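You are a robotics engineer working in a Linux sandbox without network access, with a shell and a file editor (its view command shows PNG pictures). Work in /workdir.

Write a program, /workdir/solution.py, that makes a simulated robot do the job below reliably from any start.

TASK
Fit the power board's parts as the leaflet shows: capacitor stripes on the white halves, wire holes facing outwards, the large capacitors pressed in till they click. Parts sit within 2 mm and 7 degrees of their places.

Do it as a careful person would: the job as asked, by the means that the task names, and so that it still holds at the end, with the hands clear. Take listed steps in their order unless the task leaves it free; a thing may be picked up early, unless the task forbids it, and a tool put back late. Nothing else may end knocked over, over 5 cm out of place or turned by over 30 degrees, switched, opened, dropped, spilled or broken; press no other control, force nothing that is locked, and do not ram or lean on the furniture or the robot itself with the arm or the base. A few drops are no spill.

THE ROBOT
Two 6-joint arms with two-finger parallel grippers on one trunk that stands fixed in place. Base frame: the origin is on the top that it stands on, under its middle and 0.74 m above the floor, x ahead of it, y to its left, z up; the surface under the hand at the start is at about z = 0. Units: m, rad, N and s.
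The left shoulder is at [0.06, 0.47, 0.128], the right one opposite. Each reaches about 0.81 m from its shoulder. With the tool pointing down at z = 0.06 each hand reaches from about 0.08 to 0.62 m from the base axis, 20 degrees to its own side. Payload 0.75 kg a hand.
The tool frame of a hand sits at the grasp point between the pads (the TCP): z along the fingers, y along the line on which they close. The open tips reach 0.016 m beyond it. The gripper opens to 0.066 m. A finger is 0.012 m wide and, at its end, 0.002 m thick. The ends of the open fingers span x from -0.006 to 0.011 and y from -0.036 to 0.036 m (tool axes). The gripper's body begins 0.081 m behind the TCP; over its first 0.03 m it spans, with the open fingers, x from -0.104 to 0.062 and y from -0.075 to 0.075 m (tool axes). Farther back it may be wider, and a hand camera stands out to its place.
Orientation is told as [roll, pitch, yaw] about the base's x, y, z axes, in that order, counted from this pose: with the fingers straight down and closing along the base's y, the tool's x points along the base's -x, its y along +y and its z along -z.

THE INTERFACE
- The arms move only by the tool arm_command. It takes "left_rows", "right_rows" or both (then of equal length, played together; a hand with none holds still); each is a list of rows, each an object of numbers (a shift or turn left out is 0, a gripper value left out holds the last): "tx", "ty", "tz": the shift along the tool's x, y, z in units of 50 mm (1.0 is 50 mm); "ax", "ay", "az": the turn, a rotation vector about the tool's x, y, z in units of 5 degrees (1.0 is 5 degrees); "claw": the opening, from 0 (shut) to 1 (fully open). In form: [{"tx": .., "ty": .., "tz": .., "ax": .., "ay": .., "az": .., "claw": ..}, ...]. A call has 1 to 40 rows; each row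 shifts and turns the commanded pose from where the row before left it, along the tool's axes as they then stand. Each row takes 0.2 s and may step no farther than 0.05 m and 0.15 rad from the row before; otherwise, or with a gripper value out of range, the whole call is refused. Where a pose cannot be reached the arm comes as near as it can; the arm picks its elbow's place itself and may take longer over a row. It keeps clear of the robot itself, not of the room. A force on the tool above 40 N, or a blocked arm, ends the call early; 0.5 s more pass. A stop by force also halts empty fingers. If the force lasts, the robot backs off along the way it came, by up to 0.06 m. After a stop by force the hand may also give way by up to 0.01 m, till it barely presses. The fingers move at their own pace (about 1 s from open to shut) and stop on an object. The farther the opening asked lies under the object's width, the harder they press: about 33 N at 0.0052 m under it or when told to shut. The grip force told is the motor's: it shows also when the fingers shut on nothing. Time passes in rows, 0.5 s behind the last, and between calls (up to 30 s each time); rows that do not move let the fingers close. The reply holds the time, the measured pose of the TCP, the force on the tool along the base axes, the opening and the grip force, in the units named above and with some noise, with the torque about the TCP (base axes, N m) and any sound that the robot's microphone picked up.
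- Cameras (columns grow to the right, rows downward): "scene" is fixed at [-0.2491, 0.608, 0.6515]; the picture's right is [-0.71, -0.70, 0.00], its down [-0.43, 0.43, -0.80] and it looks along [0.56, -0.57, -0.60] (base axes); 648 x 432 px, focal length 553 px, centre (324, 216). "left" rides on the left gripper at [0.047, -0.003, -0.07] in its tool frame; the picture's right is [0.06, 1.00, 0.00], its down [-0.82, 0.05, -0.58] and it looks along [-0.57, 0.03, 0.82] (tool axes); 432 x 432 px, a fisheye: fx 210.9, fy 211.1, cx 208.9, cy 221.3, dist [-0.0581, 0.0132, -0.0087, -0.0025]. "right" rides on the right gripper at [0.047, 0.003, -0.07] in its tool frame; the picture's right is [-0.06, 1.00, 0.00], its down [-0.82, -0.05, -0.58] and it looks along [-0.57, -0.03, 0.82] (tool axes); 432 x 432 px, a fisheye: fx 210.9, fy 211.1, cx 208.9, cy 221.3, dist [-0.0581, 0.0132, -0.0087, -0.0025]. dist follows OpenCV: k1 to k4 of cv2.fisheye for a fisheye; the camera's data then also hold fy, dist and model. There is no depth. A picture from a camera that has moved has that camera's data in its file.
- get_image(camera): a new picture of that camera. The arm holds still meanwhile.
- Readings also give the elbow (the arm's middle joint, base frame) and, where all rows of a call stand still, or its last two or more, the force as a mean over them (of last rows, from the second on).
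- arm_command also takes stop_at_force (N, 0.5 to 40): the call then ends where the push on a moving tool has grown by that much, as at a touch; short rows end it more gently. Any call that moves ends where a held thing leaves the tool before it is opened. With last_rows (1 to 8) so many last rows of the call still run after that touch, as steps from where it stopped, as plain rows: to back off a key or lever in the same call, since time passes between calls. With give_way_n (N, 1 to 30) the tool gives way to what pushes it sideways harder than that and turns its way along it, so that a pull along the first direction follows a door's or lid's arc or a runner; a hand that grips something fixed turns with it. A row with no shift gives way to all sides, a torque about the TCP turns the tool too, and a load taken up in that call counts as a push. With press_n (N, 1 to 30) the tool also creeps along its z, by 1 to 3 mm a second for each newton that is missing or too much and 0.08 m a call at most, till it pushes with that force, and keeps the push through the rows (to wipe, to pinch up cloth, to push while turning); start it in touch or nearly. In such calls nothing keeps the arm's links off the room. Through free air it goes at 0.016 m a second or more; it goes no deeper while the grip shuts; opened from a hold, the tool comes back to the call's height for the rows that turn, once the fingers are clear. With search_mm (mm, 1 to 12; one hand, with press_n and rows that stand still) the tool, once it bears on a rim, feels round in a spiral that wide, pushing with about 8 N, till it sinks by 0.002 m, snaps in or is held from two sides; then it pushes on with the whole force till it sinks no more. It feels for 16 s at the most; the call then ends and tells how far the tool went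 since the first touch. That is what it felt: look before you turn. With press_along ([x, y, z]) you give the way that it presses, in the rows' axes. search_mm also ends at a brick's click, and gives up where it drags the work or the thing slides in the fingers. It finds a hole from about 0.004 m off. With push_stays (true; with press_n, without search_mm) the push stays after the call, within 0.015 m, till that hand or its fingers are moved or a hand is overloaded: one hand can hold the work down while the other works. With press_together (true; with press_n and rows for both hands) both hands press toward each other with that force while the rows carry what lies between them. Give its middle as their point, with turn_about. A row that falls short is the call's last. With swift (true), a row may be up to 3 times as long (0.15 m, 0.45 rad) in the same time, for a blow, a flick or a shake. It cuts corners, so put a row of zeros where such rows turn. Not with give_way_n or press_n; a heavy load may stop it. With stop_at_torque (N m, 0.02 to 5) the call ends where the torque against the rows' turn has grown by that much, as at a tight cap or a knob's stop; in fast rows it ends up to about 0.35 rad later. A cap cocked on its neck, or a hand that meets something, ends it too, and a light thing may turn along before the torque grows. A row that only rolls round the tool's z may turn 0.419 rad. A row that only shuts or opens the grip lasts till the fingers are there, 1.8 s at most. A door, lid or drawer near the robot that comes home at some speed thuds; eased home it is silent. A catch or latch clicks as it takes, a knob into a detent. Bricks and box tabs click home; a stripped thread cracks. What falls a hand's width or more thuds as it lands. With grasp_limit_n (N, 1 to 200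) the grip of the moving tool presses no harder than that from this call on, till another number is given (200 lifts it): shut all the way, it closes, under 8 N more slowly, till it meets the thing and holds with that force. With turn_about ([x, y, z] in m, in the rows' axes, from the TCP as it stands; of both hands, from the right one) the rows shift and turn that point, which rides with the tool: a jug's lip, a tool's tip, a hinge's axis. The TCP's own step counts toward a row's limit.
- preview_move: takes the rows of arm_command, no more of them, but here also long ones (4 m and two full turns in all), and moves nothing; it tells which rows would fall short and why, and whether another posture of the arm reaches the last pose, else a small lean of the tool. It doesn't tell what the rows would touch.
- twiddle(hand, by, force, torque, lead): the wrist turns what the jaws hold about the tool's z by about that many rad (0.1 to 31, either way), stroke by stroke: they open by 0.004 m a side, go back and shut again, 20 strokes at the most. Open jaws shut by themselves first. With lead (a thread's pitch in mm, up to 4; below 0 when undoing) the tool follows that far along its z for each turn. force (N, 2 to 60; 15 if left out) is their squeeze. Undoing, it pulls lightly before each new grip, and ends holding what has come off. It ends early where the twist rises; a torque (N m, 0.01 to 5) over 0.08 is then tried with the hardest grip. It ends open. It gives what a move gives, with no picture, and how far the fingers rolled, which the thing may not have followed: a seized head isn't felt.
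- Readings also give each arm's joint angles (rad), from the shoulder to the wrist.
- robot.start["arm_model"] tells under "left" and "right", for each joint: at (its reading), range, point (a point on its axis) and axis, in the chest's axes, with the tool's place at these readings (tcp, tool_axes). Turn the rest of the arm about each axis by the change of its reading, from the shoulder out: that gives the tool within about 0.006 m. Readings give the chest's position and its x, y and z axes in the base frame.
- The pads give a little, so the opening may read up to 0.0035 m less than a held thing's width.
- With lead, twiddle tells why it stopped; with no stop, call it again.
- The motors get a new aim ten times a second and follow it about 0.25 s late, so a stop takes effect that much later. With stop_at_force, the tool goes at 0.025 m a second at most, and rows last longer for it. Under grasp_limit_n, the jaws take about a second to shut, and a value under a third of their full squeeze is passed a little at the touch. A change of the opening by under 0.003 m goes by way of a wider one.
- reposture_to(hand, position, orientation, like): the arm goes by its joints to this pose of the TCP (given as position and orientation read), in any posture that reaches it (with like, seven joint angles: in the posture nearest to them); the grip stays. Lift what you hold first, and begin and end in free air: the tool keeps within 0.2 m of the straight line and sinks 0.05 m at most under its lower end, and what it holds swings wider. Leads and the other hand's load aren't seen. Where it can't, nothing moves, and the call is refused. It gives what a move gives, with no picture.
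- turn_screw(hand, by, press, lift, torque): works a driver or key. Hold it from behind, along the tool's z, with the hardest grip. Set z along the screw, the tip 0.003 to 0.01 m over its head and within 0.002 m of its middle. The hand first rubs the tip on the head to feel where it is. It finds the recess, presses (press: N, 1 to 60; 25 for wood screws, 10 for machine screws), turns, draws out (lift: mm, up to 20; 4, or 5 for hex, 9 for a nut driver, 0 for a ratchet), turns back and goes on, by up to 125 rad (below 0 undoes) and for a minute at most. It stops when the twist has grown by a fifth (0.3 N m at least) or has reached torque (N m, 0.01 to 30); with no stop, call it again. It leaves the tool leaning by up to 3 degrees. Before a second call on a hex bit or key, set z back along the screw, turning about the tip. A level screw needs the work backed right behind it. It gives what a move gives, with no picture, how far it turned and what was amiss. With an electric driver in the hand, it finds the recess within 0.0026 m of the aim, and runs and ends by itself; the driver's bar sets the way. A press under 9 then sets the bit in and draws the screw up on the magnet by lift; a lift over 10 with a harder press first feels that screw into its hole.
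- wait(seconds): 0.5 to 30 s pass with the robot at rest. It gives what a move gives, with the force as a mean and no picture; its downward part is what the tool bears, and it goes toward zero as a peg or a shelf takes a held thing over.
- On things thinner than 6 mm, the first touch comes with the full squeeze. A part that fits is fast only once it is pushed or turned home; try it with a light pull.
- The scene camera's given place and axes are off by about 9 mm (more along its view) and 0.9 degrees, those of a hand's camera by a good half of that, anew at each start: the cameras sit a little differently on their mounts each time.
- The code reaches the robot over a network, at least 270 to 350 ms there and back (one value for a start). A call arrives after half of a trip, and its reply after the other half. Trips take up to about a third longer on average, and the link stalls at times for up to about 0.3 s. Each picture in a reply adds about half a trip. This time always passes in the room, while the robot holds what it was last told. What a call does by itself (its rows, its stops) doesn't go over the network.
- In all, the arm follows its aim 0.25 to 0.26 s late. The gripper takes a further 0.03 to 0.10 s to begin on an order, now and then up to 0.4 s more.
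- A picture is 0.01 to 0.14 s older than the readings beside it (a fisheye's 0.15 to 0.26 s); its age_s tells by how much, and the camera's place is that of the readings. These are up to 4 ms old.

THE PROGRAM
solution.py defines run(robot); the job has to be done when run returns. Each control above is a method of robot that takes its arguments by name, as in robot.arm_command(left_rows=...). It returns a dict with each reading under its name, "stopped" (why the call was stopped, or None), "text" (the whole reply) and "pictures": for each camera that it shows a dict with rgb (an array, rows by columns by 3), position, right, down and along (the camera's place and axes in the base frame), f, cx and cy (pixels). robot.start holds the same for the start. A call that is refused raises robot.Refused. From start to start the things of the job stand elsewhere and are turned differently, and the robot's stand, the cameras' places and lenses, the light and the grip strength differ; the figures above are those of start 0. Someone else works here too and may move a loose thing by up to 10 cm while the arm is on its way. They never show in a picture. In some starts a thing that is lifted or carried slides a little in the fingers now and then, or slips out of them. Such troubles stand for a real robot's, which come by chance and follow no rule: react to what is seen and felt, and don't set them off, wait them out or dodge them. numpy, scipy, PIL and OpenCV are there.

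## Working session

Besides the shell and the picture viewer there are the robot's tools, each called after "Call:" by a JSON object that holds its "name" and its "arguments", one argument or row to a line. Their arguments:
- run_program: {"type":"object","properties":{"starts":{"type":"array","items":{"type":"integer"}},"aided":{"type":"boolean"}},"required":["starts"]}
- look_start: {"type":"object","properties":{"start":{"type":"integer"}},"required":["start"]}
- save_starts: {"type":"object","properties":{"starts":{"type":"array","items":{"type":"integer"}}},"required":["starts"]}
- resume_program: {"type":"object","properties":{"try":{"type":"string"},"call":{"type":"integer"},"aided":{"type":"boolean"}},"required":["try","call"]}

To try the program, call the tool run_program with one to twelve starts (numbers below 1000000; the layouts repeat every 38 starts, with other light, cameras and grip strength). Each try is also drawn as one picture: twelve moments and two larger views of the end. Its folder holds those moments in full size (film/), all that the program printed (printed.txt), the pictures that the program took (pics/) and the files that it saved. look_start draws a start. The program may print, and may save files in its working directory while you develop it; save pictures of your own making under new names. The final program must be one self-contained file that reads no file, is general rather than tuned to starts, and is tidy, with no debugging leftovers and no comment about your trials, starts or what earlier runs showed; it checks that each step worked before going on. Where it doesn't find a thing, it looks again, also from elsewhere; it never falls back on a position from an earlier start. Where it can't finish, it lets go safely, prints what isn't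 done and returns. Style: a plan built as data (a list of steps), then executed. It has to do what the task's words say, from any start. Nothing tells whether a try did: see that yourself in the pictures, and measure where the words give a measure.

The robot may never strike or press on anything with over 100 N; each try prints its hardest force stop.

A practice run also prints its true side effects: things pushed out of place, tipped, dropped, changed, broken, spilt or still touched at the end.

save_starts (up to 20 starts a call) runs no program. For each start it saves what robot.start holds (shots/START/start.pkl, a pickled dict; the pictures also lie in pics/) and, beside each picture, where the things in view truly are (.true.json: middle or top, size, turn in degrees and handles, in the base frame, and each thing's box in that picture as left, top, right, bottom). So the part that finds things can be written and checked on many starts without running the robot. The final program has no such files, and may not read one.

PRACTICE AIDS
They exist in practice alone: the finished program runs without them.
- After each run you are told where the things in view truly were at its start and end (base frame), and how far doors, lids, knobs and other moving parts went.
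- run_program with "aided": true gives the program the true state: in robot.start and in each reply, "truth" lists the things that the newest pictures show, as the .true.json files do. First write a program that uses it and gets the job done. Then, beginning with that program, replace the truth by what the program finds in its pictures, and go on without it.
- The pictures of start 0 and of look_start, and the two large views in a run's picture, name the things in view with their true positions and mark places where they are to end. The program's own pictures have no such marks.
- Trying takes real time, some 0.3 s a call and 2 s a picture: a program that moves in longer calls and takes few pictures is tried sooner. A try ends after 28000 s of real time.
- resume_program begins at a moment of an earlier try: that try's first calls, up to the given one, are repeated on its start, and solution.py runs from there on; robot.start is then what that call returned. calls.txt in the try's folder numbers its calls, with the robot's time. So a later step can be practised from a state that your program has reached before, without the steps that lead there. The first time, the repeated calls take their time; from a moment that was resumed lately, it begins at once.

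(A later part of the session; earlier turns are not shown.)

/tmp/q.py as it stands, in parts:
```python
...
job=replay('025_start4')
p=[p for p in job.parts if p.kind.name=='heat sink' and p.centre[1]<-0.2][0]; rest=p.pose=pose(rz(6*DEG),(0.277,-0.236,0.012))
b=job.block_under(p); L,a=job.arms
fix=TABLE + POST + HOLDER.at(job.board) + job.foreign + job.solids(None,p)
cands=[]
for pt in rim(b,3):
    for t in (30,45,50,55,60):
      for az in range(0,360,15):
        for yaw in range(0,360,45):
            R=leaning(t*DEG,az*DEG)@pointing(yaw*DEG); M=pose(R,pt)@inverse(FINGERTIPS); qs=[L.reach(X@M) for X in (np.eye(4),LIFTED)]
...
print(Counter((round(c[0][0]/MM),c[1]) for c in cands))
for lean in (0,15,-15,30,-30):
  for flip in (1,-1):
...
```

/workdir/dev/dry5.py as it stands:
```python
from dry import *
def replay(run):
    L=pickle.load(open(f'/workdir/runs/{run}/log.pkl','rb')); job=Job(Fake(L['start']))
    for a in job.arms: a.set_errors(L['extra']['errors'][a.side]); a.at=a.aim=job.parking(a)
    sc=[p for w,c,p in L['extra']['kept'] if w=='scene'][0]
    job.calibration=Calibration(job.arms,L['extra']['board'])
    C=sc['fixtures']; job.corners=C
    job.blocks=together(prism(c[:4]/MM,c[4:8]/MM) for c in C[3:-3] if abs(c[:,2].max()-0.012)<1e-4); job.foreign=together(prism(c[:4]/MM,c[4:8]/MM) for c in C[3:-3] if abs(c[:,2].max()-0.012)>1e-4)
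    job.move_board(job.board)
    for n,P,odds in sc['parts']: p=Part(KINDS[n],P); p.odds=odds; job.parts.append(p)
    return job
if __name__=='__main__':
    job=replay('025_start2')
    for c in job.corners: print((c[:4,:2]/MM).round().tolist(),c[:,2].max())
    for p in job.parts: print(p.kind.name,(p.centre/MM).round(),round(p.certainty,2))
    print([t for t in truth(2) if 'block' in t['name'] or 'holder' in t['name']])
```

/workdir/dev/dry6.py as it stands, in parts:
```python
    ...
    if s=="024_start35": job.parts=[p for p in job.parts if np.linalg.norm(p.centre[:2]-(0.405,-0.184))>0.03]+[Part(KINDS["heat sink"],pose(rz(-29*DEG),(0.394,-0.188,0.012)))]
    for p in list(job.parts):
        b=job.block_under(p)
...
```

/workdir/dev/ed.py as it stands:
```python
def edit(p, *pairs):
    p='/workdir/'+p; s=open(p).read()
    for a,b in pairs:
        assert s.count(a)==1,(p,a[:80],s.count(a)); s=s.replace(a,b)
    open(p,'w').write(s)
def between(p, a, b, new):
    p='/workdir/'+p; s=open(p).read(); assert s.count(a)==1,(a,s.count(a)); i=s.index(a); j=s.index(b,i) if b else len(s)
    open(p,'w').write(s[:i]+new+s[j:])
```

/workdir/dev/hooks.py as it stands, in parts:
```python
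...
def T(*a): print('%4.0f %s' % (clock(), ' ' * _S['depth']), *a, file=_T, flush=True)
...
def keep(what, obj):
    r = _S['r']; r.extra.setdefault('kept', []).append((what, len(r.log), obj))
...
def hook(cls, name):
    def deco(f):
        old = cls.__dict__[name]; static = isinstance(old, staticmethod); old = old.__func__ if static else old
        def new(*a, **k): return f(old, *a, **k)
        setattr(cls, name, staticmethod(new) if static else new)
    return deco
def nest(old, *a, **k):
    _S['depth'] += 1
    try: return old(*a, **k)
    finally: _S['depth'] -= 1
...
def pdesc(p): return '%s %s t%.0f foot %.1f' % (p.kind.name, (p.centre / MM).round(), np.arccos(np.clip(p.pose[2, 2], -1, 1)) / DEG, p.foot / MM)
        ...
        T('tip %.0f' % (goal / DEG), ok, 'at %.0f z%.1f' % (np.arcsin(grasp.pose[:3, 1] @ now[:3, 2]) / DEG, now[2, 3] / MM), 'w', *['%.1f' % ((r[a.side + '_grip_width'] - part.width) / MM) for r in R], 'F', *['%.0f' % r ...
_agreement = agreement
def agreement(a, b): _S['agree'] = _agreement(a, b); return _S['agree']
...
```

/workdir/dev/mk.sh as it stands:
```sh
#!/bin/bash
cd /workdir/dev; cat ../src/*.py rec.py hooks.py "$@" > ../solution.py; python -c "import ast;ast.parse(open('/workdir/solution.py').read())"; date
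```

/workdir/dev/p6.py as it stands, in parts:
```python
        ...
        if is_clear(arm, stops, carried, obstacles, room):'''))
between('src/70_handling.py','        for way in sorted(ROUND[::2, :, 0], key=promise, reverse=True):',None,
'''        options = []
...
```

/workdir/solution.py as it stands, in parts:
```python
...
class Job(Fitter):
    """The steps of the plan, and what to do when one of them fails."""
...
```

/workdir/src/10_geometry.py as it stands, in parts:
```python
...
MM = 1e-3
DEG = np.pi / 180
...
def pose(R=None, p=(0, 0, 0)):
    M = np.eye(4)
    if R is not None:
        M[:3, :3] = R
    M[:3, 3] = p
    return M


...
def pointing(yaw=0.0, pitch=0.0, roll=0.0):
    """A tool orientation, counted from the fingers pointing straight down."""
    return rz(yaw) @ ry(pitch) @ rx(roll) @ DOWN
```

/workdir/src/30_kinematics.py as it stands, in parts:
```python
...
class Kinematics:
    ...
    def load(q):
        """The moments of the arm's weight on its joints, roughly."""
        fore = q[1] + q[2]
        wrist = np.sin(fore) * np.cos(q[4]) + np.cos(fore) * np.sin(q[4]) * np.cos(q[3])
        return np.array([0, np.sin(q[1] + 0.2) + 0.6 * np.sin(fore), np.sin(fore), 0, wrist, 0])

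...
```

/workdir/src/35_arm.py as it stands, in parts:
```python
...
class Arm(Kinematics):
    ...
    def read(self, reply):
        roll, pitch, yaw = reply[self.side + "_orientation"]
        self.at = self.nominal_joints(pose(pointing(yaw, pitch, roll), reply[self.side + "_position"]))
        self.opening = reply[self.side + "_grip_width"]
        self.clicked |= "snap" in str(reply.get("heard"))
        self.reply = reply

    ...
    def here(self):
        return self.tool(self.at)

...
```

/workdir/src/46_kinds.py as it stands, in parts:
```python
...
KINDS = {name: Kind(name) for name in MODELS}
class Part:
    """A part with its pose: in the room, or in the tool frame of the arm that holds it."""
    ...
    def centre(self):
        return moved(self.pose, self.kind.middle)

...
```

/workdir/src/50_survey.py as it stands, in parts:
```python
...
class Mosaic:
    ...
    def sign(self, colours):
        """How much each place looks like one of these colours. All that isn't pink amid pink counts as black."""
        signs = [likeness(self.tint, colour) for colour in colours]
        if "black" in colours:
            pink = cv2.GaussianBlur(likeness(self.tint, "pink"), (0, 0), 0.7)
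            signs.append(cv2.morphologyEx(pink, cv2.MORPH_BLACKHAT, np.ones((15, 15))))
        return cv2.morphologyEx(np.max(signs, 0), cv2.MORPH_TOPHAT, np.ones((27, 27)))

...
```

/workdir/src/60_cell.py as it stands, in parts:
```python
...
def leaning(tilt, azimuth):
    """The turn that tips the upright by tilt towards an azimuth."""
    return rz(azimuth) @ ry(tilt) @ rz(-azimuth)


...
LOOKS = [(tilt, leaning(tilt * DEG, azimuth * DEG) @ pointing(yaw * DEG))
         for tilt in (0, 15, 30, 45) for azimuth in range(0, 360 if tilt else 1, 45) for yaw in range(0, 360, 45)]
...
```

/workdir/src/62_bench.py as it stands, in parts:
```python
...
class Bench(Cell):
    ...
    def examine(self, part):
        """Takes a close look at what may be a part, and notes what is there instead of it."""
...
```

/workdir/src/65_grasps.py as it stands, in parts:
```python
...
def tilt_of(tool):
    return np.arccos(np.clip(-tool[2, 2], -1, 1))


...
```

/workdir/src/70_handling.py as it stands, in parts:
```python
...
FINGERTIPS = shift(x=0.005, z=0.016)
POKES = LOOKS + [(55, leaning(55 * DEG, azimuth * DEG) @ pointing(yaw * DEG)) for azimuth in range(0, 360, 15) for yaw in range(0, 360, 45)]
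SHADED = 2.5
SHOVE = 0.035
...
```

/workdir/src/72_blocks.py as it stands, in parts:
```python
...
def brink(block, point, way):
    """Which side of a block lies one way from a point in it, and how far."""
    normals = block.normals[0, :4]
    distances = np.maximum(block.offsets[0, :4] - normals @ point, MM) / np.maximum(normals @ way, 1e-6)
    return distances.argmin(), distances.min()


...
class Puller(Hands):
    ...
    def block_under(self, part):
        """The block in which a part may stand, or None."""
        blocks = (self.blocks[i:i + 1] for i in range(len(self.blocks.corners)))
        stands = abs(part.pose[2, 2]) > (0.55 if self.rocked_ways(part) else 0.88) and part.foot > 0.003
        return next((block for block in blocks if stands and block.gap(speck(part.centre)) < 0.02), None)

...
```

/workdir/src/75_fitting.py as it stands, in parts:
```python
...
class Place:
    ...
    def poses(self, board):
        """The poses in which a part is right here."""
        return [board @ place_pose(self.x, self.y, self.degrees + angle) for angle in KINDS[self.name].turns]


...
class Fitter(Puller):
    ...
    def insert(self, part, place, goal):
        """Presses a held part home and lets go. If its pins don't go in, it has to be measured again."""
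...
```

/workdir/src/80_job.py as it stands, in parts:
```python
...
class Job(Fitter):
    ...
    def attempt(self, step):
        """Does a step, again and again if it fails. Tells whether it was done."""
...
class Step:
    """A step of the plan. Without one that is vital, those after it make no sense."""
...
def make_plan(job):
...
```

```bash
cd /workdir/dev; python - <<'EOF'
s=open('/tmp/q.py').read()
s=s.replace("b=job.block_under(p); L,a=job.arms","""b=job.block_under(p); L,a=job.arms
job.parts=[p]
for pl in job.places[:11]: o=Part(KINDS[pl.name],pl.poses(job.board)[0]); o.fitted=True; job.parts.append(o)""").replace("(30,45,50,55,60)","(30,38,45,50,55,60)").replace("for yaw in range(0,360,45)","for yaw in range(0,360,15)").replace("for lean in (0,15,-15,30,-30)","print([(round(c[0][0]/MM),*c[1:4]) for c in cands if c[0][0]>0.36])\nfor lean in (0,15,-15)")
open('/tmp/q.py','w').write(s)
EOF
python /tmp/q.py
```

```text
Counter({(255, 38): 12, (274, 38): 6, (293, 38): 4, (312, 38): 3, (427, 55): 2, (255, 45): 1, (388, 55): 1, (407, 50): 1, (446, 55): 1})
[(388, 55, 90, 270), (407, 50, 105, 270), (427, 55, 105, 285), (427, 55, 105, 300), (446, 55, 120, 300)]
0 1 (90, -0.0135) cost 0.1 3.7 -38 (19, 427, 55, 105, 300)
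0 1 (90, 0.0135) cost 0.4 3.7 -38 (37, 427, 55, 105, 300)
0 -1 (90, -0.0135) cost 0.4 4.8 -38 (-6, 427, 55, 105, 285)
0 -1 (90, 0.0135) cost 0.1 4.8 -38 (21, 427, 55, 105, 285)
15 1 (90, -0.0135) cost 0.3 4.3 -30 (37, 427, 55, 105, 300)
15 1 (90, 0.0135) cost 0.5 4.3 -30 (45, 427, 55, 105, 285)
15 -1 (90, -0.0135) cost 0.4 4.8 -38 (19, 427, 55, 105, 285)
15 -1 (90, 0.0135) cost 0.4 4.8 -38 (46, 427, 55, 105, 285)
-15 1 (90, -0.0135) cost 0.4 3.7 -38 (0, 388, 55, 90, 270)
-15 1 (90, 0.0135) cost 0.4 3.7 -38 (14, 427, 55, 105, 300)
-15 -1 (90, -0.0135) cost 0.5 4.8 -38 (-27, 427, 55, 105, 285)
-15 -1 (90, 0.0135) cost 0.3 4.8 -38 (-6, 427, 55, 105, 300)
```

```bash
cd /workdir/dev; cat > /tmp/e3.py <<'EOF'
import sys; sys.path.insert(0,'/workdir/dev')
from ed import *
between('src/70_handling.py',"POKES =","SHADED =",'''POKES = LOOKS + [(tilt, leaning(tilt * DEG, azimuth * DEG) @ pointing((azimuth + roll) * DEG))
                 for tilt in (50, 56) for azimuth in range(0, 360, 10) for roll in (165, 180, 195)]
''')
edit('dev/dry6.py',("    for p in list(job.parts):","""    if s in ("025_start4","024_start35"):
        job.parts=[p for p in job.parts if p.kind.name=="heat sink" and p.centre[1]<-0.15 and p.centre[0]<0.5]
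        for pl in job.places[:11]: o=Part(KINDS[pl.name],pl.poses(job.board)[0]); o.fitted=True; job.parts.append(o)
    for p in [p for p in job.parts if p.loose]:"""))
edit('dev/hooks.py',("_agreement = agreement","""@hook(Puller, 'steadying')
def _(old, self, part, block, grasp, frame, angle):
    t = time.process_time(); M = old(self, part, block, grasp, frame, angle)
    T('support %.0f' % (brink(block, frame[:3, 3], frame[:3, :3] @ grasp.pose[:3, 1] * np.sign(angle))[1] / MM), M is not None and 'steady %s t%.0f' % (((M @ FINGERTIPS)[:3, 3] / MM).round(), tilt_of(M) / DEG), 'cpu %.1f' % (time.process_time() - t)); return M
@hook(Hands, 'touch')
def _(old, self, arm, tool, depth): old(self, arm, tool, depth); T('touch', ((arm.here() @ FINGERTIPS)[:3, 3] / MM).round(1), 'F', arm.reply[arm.side + '_contact_force'])
@hook(Job, 'make_room')
def _(old, self, part): T('MAKE ROOM', pdesc(part)); keep('cramped', dict(parts=[(p.kind.name, p.pose, p.odds, p.fitted) for p in self.parts], board=self.board)); nest(old, self, part)
_agreement = agreement"""))
EOF
python /tmp/e3.py; python dry6.py 025_start4 024_start35
cat > j4.py <<'EOF'

def main(r):
    job = Job(r)
    for step in make_plan(job)[:2]: job.attempt(step)
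    for p in [p for p in job.parts if p.kind.name == 'power relay' and p.centre[1] < 0 and p.centre[0] > 0.4]:
        job.parts.remove(p); job.parts.append(p); f = job.examine(p)
        if f: job.attempt(Step('relay', job.fit, (job.places[9],), tries=2)) if setattr(job, 'locate', lambda n, w, f=f: f) is None else 0
        del job.locate
    job.attempt(Step('sink', job.fit, (job.places[11],), tries=3))
    job.attempt(Step('back', job.draw_back))
EOF
bash mk.sh j4.py
```

```text
025_start4 heat sink [ 277. -236.] right -38 sup 22 [ 446. -190.   12.] t56 True | 38 sup 41 NONE cpu 4.9
024_start35 heat sink [ 394. -188.] right -38 sup 27 [ 184. -155.   12.] t15 True | 30 sup 2 [ 181. -158.   12.] t15 True cpu 1.8
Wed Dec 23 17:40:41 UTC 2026
```

Call:
{"name": "run_program", "arguments": {
  "starts": [4,35],
  "aided": true
}}

```text
start 4: the program ran to its end; ended at 449 s after 213 calls; force stops 2, the hardest at 45 N; side effects: none; picture: runs/028_start4/film.png
truly, at the start (base frame, m): buzzer middle [0.46, 0.012, 0.01], turned 163.0 degrees; film capacitor middle [0.24, 0.324, 0.019], turned 78.0 degrees; screw terminal middle [0.422, -0.026, 0.006], turned -170.0 degrees; screw terminal middle [0.0, 0.168, 0.006], turned -65.0 degrees; choke middle [0.39, 0.117, 0.014], turned -165.0 degrees; small capacitor middle [0.139, -0.144, 0.008], turned 64.0 degrees; small capacitor middle [0.483, 0.223, 0.008], turned -125.0 degrees; power relay middle [0.43, -0.136, 0.016], turned 53.0 degrees; power relay middle [0.125, 0.122, 0.016], turned 1.0 degrees; power relay middle [0.244, 0.424, 0.016], turned -107.0 degrees; transformer middle [0.338, 0.425, 0.017], turned 74.0 degrees; heat sink middle [0.274, -0.236, 0.028], turned 6.0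 degrees; large capacitor middle [0.462, 0.387, 0.013], turned 36.0 degrees; large capacitor middle [0.37, 0.33, 0.03], turned 26.0 degrees; clock module middle [0.409, -0.411, 0.017], turned -90.0 degrees; control knob middle [0.351, -0.387, 0.022], turned -90.0 degrees
truly, at the end (base frame, m): buzzer middle [0.46, 0.012, 0.01], turned 163.0 degrees; film capacitor middle [0.24, 0.324, 0.019], turned 78.0 degrees; screw terminal middle [0.422, -0.026, 0.006], turned -170.0 degrees; screw terminal middle [0.0, 0.168, 0.006], turned -65.0 degrees; choke middle [0.39, 0.117, 0.014], turned -165.0 degrees; small capacitor middle [0.139, -0.144, 0.008], turned 64.0 degrees; small capacitor middle [0.483, 0.223, 0.008], turned -125.0 degrees; power relay middle [0.233, -0.096, 0.032], turned -90.0 degrees; power relay middle [0.125, 0.122, 0.016], turned 1.0 degrees; power relay middle [0.244, 0.424, 0.016], turned -107.0 degrees; transformer middle [0.338, 0.425, 0.017], turned 74.0 degrees; heat sink middle [0.243, -0.261, 0.028], turned 2.0 degrees; large capacitor middle [0.462, 0.387, 0.013], turned 36.0 degrees; large capacitor middle [0.37, 0.33, 0.03], turned 26.0 degrees; spacer middle [0.293, -0.364, 0.025], turned -90.0 degrees; spacer middle [0.235, -0.364, 0.025], turned -90.0 degrees
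sink: the right arm was stopped: stopped in row 1 (right hand): the held thing left the tool; the commanded pose is now the measured one
sink: the right arm was stopped: stopped in row 3 (right hand): the held thing left the tool; the commanded pose is now the measured one
sink: the right arm was stopped: stopped in row 3 (right hand): the held thing left the tool; the commanded pose is now the measured one

start 35: the program ran to its end; ended at 438 s after 176 calls; force stops 0; side effects: none; picture: runs/028_start35/film.png
truly, at the start (base frame, m): buzzer middle [0.441, -0.1, 0.01], turned -11.0 degrees; film capacitor middle [0.441, 0.131, 0.006], turned -173.0 degrees; screw terminal middle [0.165, -0.061, 0.006], turned 96.0 degrees; screw terminal middle [0.111, 0.338, 0.006], turned -160.0 degrees; choke middle [0.394, -0.032, 0.014], turned 45.0 degrees; small capacitor middle [0.419, 0.047, 0.008], turned 48.0 degrees; small capacitor middle [0.463, 0.054, 0.008], turned 170.0 degrees; power relay middle [0.127, 0.024, 0.016], turned 43.0 degrees; power relay middle [0.472, 0.487, 0.016], turned 86.0 degrees; power relay middle [0.502, 0.424, 0.016], turned -115.0 degrees; transformer middle [0.448, 0.186, 0.02], turned 123.0 degrees; heat sink middle [0.405, -0.184, 0.028], turned -29.0 degrees; large capacitor middle [0.094, 0.153, 0.013], turned -2.0 degrees; large capacitor middle [0.158, 0.101, 0.013], turned 18.0 degrees; clock module middle [0.409, -0.361, 0.017], turned -90.0 degrees; leaflet middle [0.589, -0.51, 0.133], turned -90.0 degrees
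truly, at the end (base frame, m): buzzer middle [0.441, -0.1, 0.01], turned -11.0 degrees; film capacitor middle [0.441, 0.131, 0.006], turned -173.0 degrees; screw terminal middle [0.165, -0.061, 0.006], turned 96.0 degrees; screw terminal middle [0.111, 0.338, 0.006], turned -160.0 degrees; choke middle [0.394, -0.032, 0.014], turned 45.0 degrees; small capacitor middle [0.419, 0.047, 0.008], turned 48.0 degrees; small capacitor middle [0.463, 0.054, 0.008], turned 170.0 degrees; power relay middle [0.127, 0.024, 0.016], turned 43.0 degrees; power relay middle [0.472, 0.487, 0.016], turned 86.0 degrees; power relay middle [0.502, 0.424, 0.016], turned -115.0 degrees; transformer middle [0.448, 0.186, 0.02], turned 123.0 degrees; heat sink middle [0.317, -0.044, 0.038], turned -90.0 degrees; large capacitor middle [0.094, 0.153, 0.013], turned -2.0 degrees; large capacitor middle [0.158, 0.101, 0.013], turned 18.0 degrees; thumb nut middle [0.293, -0.361, 0.021], turned -90.0 degrees; spacer middle [0.235, -0.361, 0.025], turned -90.0 degrees
sink: the right arm does not reach far enough
```

```bash
cd /workdir; for s in 4 35; do sed -n '/== sink/,$p' runs/028_start$s/trace.txt | cut -c1-230; done
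```

```text
 273  == sink cpu 101
 281  examined heat sink 0.43 -> heat sink [ 276. -236.   31.] t0 foot 5.9 0.51 true [ 274. -236.   28.] t0
 281  rocking r(15,90,h18) way 95 [-38, 46] cpu 0.2
 291  spot 0.49 [-2. -0.  1.] [ 0.2 -0.6  0.2]
 297  closed r(15,90,h18) width 13.0/12.6
 297  support 21 False cpu 1.6
 300  bear 22.0 [ 128.5 -112.6   19.5] [141.8  61.1   7.2] F21
 306  tip -38 True at -35 z2.5 w 0.0 0.0 0.0 0.0 0.0 -0.3 F 21 20 16 24 31 27 M0.78
 313  free False 0.26 block [(25, 34), (32, 34)] opening 12.7 12.5
 313  support 42 False cpu 1.0
 315  bear 12.928189726967602 [113.4 -90.6 -16.5] [166.4  66.4  14.1] F20
 325  STOPPED right stopped in row 1 (right hand): the held thing left the tool; the commanded pose is now the measured one
 326  tip 46 None at 17 z-8.0 w -0.5 -0.5 -0.5 -0.5 -0.5 -0.3 0.3 -0.3 -13.0 -13.0 F 20 22 24 20 15 16 20 29 5 8 M0.90
 330  TROUBLE the right arm was stopped: stopped in row 1 (right hand): the held thing left the tool; the commanded pose is now the measured one ['tip', 'move', 'follow', 'send']
 344  examined heat sink 0.51 -> heat sink [ 272. -254.   31.] t0 foot 5.9 0.44 true [ 270. -253.   28.] t0
 344  rocking r(0,0,h18) way -177 [-46, 46] cpu 0.3
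 356  spot 0.52 [-0. -0.  1.] [0.1 0.1 0.2]
 365  closed r(0,0,h18) width 34.6/34.8
 365  support 136 False cpu 0.0
 366  bear 22.0 [-179.9   -5.6    0. ] [156.2  34.3  11.3] F14
 369  tip -46 False at -15 z-4.3 w 0.2 1.8 5.2 F 14 7 15 M1.64
 369  support 28 steady [ 448. -193.   12.] t56 cpu 0.2
 378  touch [ 448.1 -191.3   13. ] F [-5.2, 6.0, 2.2]
 380  bear 20 [-33.5 124.4  16.5] [ 86.  208.  -18.1] F22
 382  bear 22.0 [166.8   6.2   5.4] [155.3  36.8  10.8] F31
 389  STOPPED right stopped in row 2 (right hand): the force on the tool passed its limit at 45 N (the readings are from after the stop); the commanded pose is now the measured one
 390  tip 46 None at 26 z6.0 w 1.3 0.2 0.2 0.2 0.5 1.0 1.0 1.3 F 31 2 -0 5 13 20 10 9 M1.40
 397  STOPPED right stopped in row 3 (right hand): the held thing left the tool; the commanded pose is now the measured one
 398  TROUBLE the right arm was stopped: stopped in row 3 (right hand): the held thing left the tool; the commanded pose is now the measured one ['let_go', 'move', 'follow', 'send']
 407  TROUBLE IN RECOVERY the left arm fell short of its aim
 413  examined heat sink 0.44 -> heat sink [ 252. -265.   30.] t0 foot 5.7 0.47 true [ 250. -265.   28.] t0
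 413  rocking r(0,90,h18) way 92 [46, -30] cpu 0.2
 424  spot 0.51 [-0. -0. -0.] [-0.3 -0.   0.6]
 430  closed r(0,90,h18) width 12.5/12.6
 430  support 68 False cpu 0.0
 432  bear 22.0 [-129.2  125.1   -2.3] [172.3  31.1   8.2] F10
 436  STOPPED right stopped in row 2 (right hand): the force on the tool passed its limit at 40 N (the readings are from after the stop); the commanded pose is now the measured one
 438  tip 46 None at 29 z9.5 w 0.2 0.8 0.8 0.8 0.0 0.2 F 10 12 25 32 12 6 M1.08
 442  STOPPED right stopped in row 3 (right hand): the held thing left the tool; the commanded pose is now the measured one
 442  TROUBLE the right arm was stopped: stopped in row 3 (right hand): the held thing left the tool; the commanded pose is now the measured one ['let_go', 'move', 'follow', 'send']
 448  == back cpu 121
 448  end cpu 121
 182  == sink cpu 122
 220  examined heat sink 0.38 -> heat sink [ 394. -189.   30.] t0 foot 5.7 0.48 true [ 405. -184.   28.] t0
 220  rocking r(15,0,h18) way -30 [-46, 38] cpu 0.3
 234  spot 0.51 [-1.  1. -0.] [ 0.5 -0.5  0.7]
 240  closed r(15,0,h18) width 34.1/34.8
 240  support 87 False cpu 0.0
 243  tip -46 None at -6 z1.2 w 0.0 0.4 F 22 10 M0.42
 247  TROUBLE the right arm does not reach far enough ['take', 'pull_out', 'tip', 'move']
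 262  examined heat sink 0.48 -> heat sink [ 391. -190.   32.] t2 foot 6.3 0.45 true [ 401. -185.   29.] t4
 262  rocking r(0,90,h18) way -120 [30, -46] cpu 0.2
 272  spot 0.52 [-1. -1. -0.] [-0.1 -0.4 -0.2]
 278  closed r(0,90,h18) width 12.3/12.6
 278  support 25 steady [ 184. -155.   12.] t15 cpu 1.7
 294  touch [ 184.6 -154.9   16.8] F [-0.5, 4.5, 0.7]
 302  tip 30 True at 29 z-0.2 w 0.0 0.3 0.6 0.3 0.0 F 23 6 8 7 8 M0.63
 306  free True 0.67 block [None, None] opening 12.3 12.3
 346  held 0.51 2407  [ 0. 16. -0.] [ -0.6   0.8 -12.6] sway [ 1.8 -3.7  2.9]
 346  route r(16,90,h9) 0.0 cpu 0.3
 346  insert tilt 16
 360   board q 0.77 [-0.08  0.52 -0.05]
 360   slide 4.5 share 0.57
 362  route r(16,90,h9) 0.0 cpu 0.0
 391  held 0.55 2658 rival 2378 [-1.  1.  0.] [-0.6 -0.1  5.5] sway [1.  0.9 0.9]
 391  route r(17,90,h14) 0.0 cpu 0.0
 391  insert tilt 17
 404   board q 0.77 [0.01 0.03 0.07]
 404   slide 0.2 share 0.58
 416   peck aim [ 0. -0.] hover [ 0.1 -0.4  0.2] [0.3 0.2 1.5] end [-0.4 -0.5  0.5] [-0.4 -1.3 -4.8] F4
 418   bear 7 [-0.4 -0.5  0.5] [-0.5 -1.3  0.8] F11
 434  seat heat sink 2 0.47 [-0.3  0.3  0.7] [-0.6 -0.4 -0.2] true [1.4 1. ] z+0.2 yaw 1 tilt 0
 434  == back cpu 146
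 438  end cpu 146
```

View /workdir/runs/028_start4/film.png

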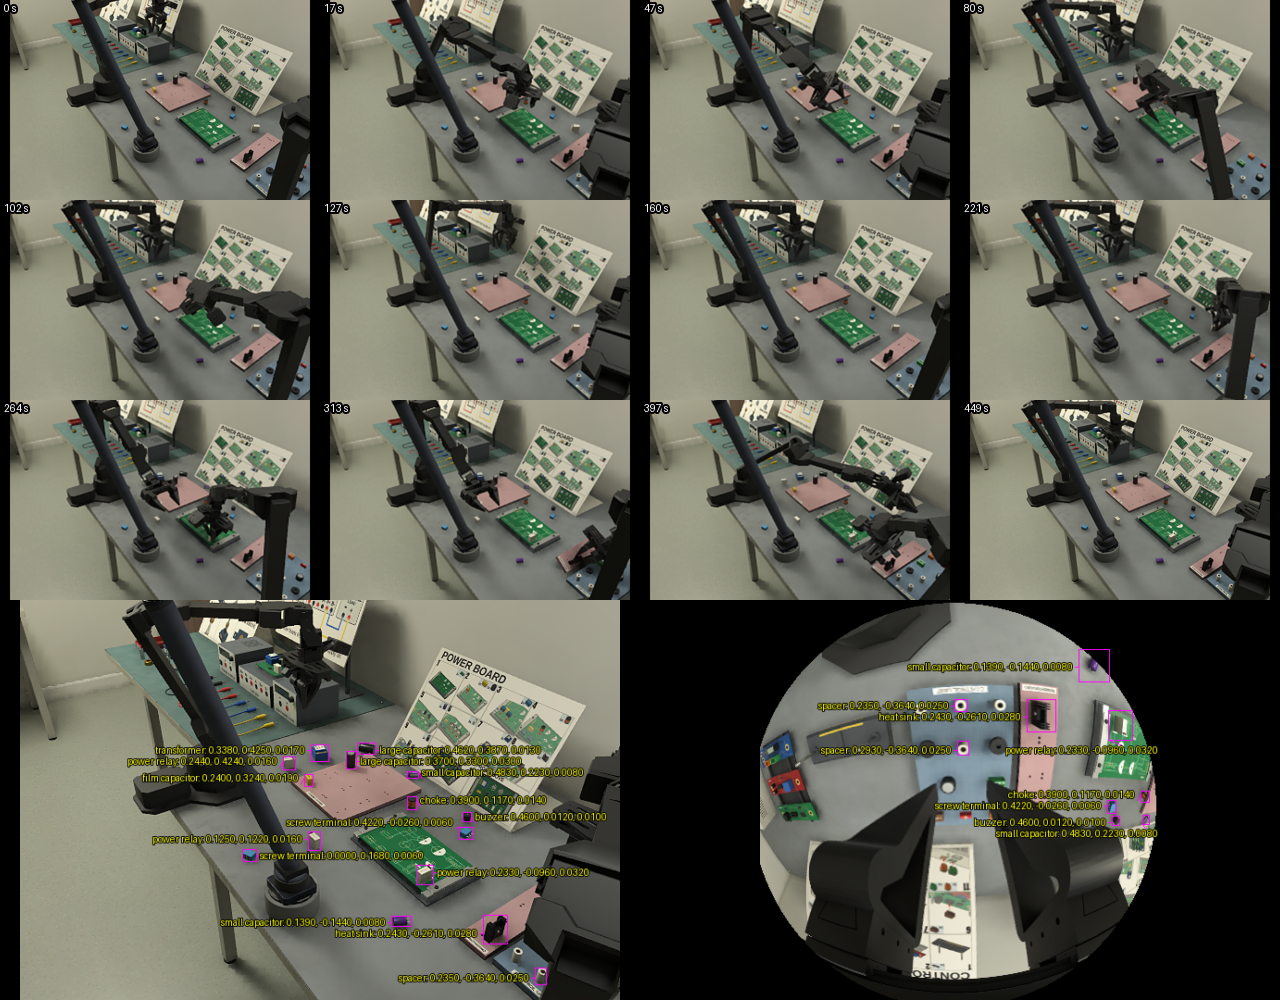

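```bash
cd /workdir/dev; cat k2.py; python - <<'EOF'
import pickle,numpy as np
for run,t0,t1 in (('028_start4',386,408),('028_start35',239,248)):
    L=pickle.load(open(f'/workdir/runs/{run}/log.pkl','rb'))
    for e in L['log']:
        r=e['rep']
        if e['kind']!='pic' and t0<=r.get('clock',0)<=t1:
            k=e.get('args') or e.get('kw') or {}
            print(r['clock'],e['kind'],[(a,len(v)) for a,v in k.items() if 'rows' in a] if isinstance(k,dict) else '', np.round(r['left_joint angles'],2),np.round(r['right_joint angles'],2),[l for l in r['text'].split('\n') if not l.startswith(('left_','right_','chest','clock'))])
EOF
```

```text
from lib import *
run,side,t0,t1=sys.argv[1],sys.argv[2],float(sys.argv[3]),float(sys.argv[4])
L=pickle.load(open(f'/workdir/runs/{run}/log.pkl','rb')); K=Kinematics(side,L['start']); K.set_errors(L['extra']['errors'][side]); aim=None; clock=0
for i,e in enumerate(L['log']):
    r=e['rep']; clock=r.get('clock',clock)
    if e['kind']=='pic':
        if t0<=clock<=t1: print('    pic',e['cam'],i+1)
        continue
    ro,pi,ya=r[side+'_orientation']; at=pose(pointing(ya,pi,ro),r[side+'_position']); a=e['args']; rows=a.get(side+'_rows')
    if e['kind']=='reposture_to' and a['hand']==side:
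        ro,pi,ya=a['orientation']; aim=pose(pointing(ya,pi,ro),a['position'])
    elif rows:
        for w in rows: aim=aim@from_twist(np.array([w.get(k,0) for k in ('ax','ay','az','tx','ty','tz')])*np.repeat([5*DEG,0.05],3))
        if r['stopped']: aim=at
    else: continue
    if t0<=clock<=t1:
        q=K.nominal_joints(at); qa=K.nominal_joints(aim); T=K.tool(q)
        print('%.1f'%clock,i+1,e['kind'][:3],len(rows or []),(T[:3,3]/MM).round(1),'dq',((qa-q)*1000).round().astype(int),'F',np.round(r[side+'_contact_force']).astype(int),'M',np.round(r[side+'_wrist_torque'],2),'w%.1f'%(r[side+'_grip_width']/MM),'STOP' if r['stopped'] else '')
386.3 arm_command [('right_rows', 2)] [1.03 1.14 0.   0.64 0.03 0.49 0.04] [ 0.96 -0.05  0.    2.36 -0.32  0.74 -0.52] ["right joints allow a turn about the tool's z of: [3.491, -2.443]"]
387.5 arm_command [('right_rows', 2)] [1.03 1.14 0.   0.64 0.03 0.49 0.04] [ 1.06 -0.1   0.    2.42 -0.53  0.7  -0.26] ["right joints allow a turn about the tool's z of: [3.316, -2.793]"]
388.9 arm_command [('right_rows', 2)] [1.03 1.14 0.   0.63 0.04 0.5  0.03] [ 1.12 -0.11  0.    2.46 -0.69  0.7  -0.08] ["right joints allow a turn about the tool's z of: [3.142, -2.967]", 'stops so far: 1, the hardest at 45 N', 'stopped in row 2 (right hand): the force on the tool passed its limit at 45 N (the readings are from after the stop); the commanded pose is now the measured one']
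389.9 reposture_to [] [1.03 1.14 0.   0.63 0.04 0.5  0.03] [ 1.12 -0.11  0.    2.46 -0.69  0.7  -0.08] ['stops so far: 1, the hardest at 45 N']
391.6 arm_command [('left_rows', 4)] [1.03 1.05 0.   0.65 0.04 0.42 0.03] [ 1.12 -0.11  0.    2.46 -0.69  0.7  -0.08] ["left joints allow a turn about the tool's z of: [2.967, -2.967]", 'stops so far: 1, the hardest at 45 N']
393.0 arm_command [('left_rows', 3)] [1.03 0.98 0.   0.66 0.03 0.42 0.04] [ 1.12 -0.11  0.    2.46 -0.69  0.7  -0.08] ["left joints allow a turn about the tool's z of: [2.967, -2.967]", 'stops so far: 1, the hardest at 45 N']
394.4 arm_command [('right_rows', 3)] [1.03 0.98 0.   0.65 0.03 0.42 0.04] [ 1.12 -0.12  0.    2.46 -0.69  0.7  -0.08] ["right joints allow a turn about the tool's z of: [3.142, -2.967]", 'stops so far: 1, the hardest at 45 N']
395.6 arm_command [('right_rows', 1)] [1.03 0.98 0.   0.65 0.03 0.42 0.04] [ 1.12 -0.12  0.    2.46 -0.69  0.7  -0.08] ["right joints allow a turn about the tool's z of: [3.142, -2.967]", 'stops so far: 1, the hardest at 45 N']
397.1 arm_command [('right_rows', 3)] [1.03 0.98 0.   0.65 0.03 0.42 0.04] [ 1.17 -0.21  0.    2.43 -0.6   0.82 -0.15] ["right joints allow a turn about the tool's z of: [3.142, -2.793]", 'stops so far: 1, the hardest at 45 N', 'stopped in row 3 (right hand): the held thing left the tool; the commanded pose is now the measured one']
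398.1 reposture_to [] [1.03 0.98 0.   0.65 0.03 0.42 0.04] [ 1.17 -0.21  0.    2.43 -0.6   0.82 -0.14] ['stops so far: 1, the hardest at 45 N']
399.3 arm_command [('right_rows', 1)] [1.03 0.98 0.   0.65 0.03 0.42 0.04] [ 1.17 -0.21  0.    2.43 -0.6   0.82 -0.15] ["right joints allow a turn about the tool's z of: [3.142, -2.793]", 'stops so far: 1, the hardest at 45 N']
401.0 arm_command [('right_rows', 4)] [1.03 0.98 0.   0.65 0.03 0.42 0.04] [ 1.23 -0.31  0.    2.39 -0.53  0.98 -0.19] ["right joints allow a turn about the tool's z of: [3.142, -2.793]", 'stops so far: 1, the hardest at 45 N']
405.7 arm_command [('left_rows', 19)] [ 0.32 -0.52  0.    2.19  0.1   1.38  0.38] [ 1.24 -0.31  0.    2.38 -0.53  0.98 -0.19] ["left joints allow a turn about the tool's z of: [3.316, -2.618]", 'stops so far: 1, the hardest at 45 N']
406.7 reposture_to [] [ 0.32 -0.52  0.    2.2   0.1   1.38  0.38] [ 1.24 -0.32  0.    2.38 -0.53  0.98 -0.19] ['stops so far: 1, the hardest at 45 N']
240.2 arm_command [('right_rows', 1)] [ 0.45 -0.41  0.    2.06 -0.04  1.48  0.46] [0.67 0.28 0.   1.88 0.13 0.7  2.65] ["right joints allow a turn about the tool's z of: [0.349, -5.585]"]
241.7 arm_command [('right_rows', 3)] [ 0.45 -0.41  0.    2.06 -0.04  1.48  0.46] [0.67 0.28 0.   1.88 0.12 0.7  2.66] ["right joints allow a turn about the tool's z of: [0.349, -5.585]"]
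242.9 arm_command [('right_rows', 2)] [ 0.45 -0.41  0.    2.06 -0.04  1.48  0.46] [ 0.73  0.24  0.    1.94 -0.05  0.61  2.85] ["right joints allow a turn about the tool's z of: [0.175, -5.76]"]
244.4 arm_command [('right_rows', 3)] [ 0.45 -0.41  0.    2.06 -0.04  1.48  0.46] [ 0.73  0.24  0.    1.95 -0.06  0.61  2.85] ["right joints allow a turn about the tool's z of: [0.175, -5.934]"]
245.7 arm_command [('right_rows', 1)] [ 0.45 -0.41  0.    2.06 -0.04  1.48  0.46] [ 0.73  0.24  0.    1.95 -0.05  0.61  2.85] ["right joints allow a turn about the tool's z of: [0.175, -5.934]"]
247.2 arm_command [('right_rows', 3)] [ 0.45 -0.41  0.    2.06 -0.04  1.48  0.46] [ 0.74  0.14  0.    1.93 -0.04  0.72  2.85] ["right joints allow a turn about the tool's z of: [0.175, -5.76]"]
```

```bash
cd /workdir/dev; python k2.py 028_start4 left 376 408; python - <<'EOF'
import pickle,numpy as np
L=pickle.load(open(f'/workdir/runs/028_start4/log.pkl','rb'))
for e in L['log']:
    r=e['rep']
    if e['kind']!='pic' and (378<=r.get('clock',0)<=392 or 322<=r.get('clock',0)<=330): print(r['clock'],r['left_position'],r['left_contact_force'],bool(r['stopped']))
EOF
```

```text
376.0 169 arm 2 [ 442.6 -183.7   30.9] dq [ -2  -8 -18  -4   9   0] F [ 3 -4  2] M [ 0.1   0.16 -0.01] w0.0 
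377.3 170 arm 2 [ 443.5 -182.8   29.8] dq [ -1 -11 -23   1  11  -4] F [-3  6  0] M [-0.09  0.    0.01] w0.0 
378.5 171 arm 2 [ 442.9 -182.3   26.2] dq [  0  -5 -23  -6   8   5] F [-5  6  2] M [ 0.12 -0.02 -0.03] w0.0 
380.1 172 arm 4 [ 439.3 -175.4   17.6] dq [ 3 56 28 -9 44 10] F [ 1 -3 22] M [-0.5  -0.34 -0.01] w0.0 
391.6 181 arm 4 [ 444.7 -185.4   86.9] dq [  2  62 -33 -11  78  10] F [  9 -14  -2] M [0.07 0.08 0.01] w0.0 
393.0 182 arm 3 [ 444.4 -186.4  135.5] dq [   3  104 -104   -5  115    7] F [-2  3 -4] M [-0.16 -0.05  0.02] w0.0 
405.7 189 arm 19 [267.1 380.4 188.4] dq [ 116   90 -125  -95  141  134] F [ 3 -2  1] M [-0.08 -0.14  0.02] w0.0 
406.7 190 rep 0 [266.3 381.  187. ] dq [ 0 -3 -2  1 -3 -2] F [0 0 2] M [0.   0.03 0.03] w0.0 
322.8 [0.151, 0.0586, 0.127] [-0.5, -0.1, 0.4] False
324.1 [0.151, 0.0586, 0.127] [0.6, 0.5, 0.2] False
325.0 [0.151, 0.0587, 0.127] [-0.1, 0.1, 0.3] True
326.1 [0.151, 0.0586, 0.127] [-0.2, 0.4, 0.7] False
327.5 [0.151, 0.0586, 0.127] [0.2, 0.1, 0.9] False
328.9 [0.151, 0.0586, 0.127] [0.9, 0.4, 0.5] False
378.5 [0.4451, -0.177, 0.0212] [-5.2, 6.0, 2.2] False
380.1 [0.4412, -0.1699, 0.0129] [1.3, -3.4, 22.2] False
381.5 [0.4411, -0.1698, 0.0128] [6.8, -12.2, 24.7] False
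382.6 [0.4411, -0.1698, 0.0129] [3.6, -4.9, 28.4] False
383.8 [0.4411, -0.1698, 0.0129] [6.4, -10.0, 25.5] False
385.1 [0.4411, -0.1698, 0.0129] [6.3, -9.2, 25.8] False
386.3 [0.4411, -0.1698, 0.0129] [7.4, -11.2, 24.7] False
387.5 [0.4411, -0.1698, 0.0129] [7.2, -11.1, 24.6] False
388.9 [0.4409, -0.1703, 0.0129] [0.9, -1.0, -0.3] True
389.9 [0.4409, -0.1703, 0.0129] [0.8, -0.5, -0.1] False
391.6 [0.4471, -0.1806, 0.0817] [8.6, -14.1, -1.9] False
```

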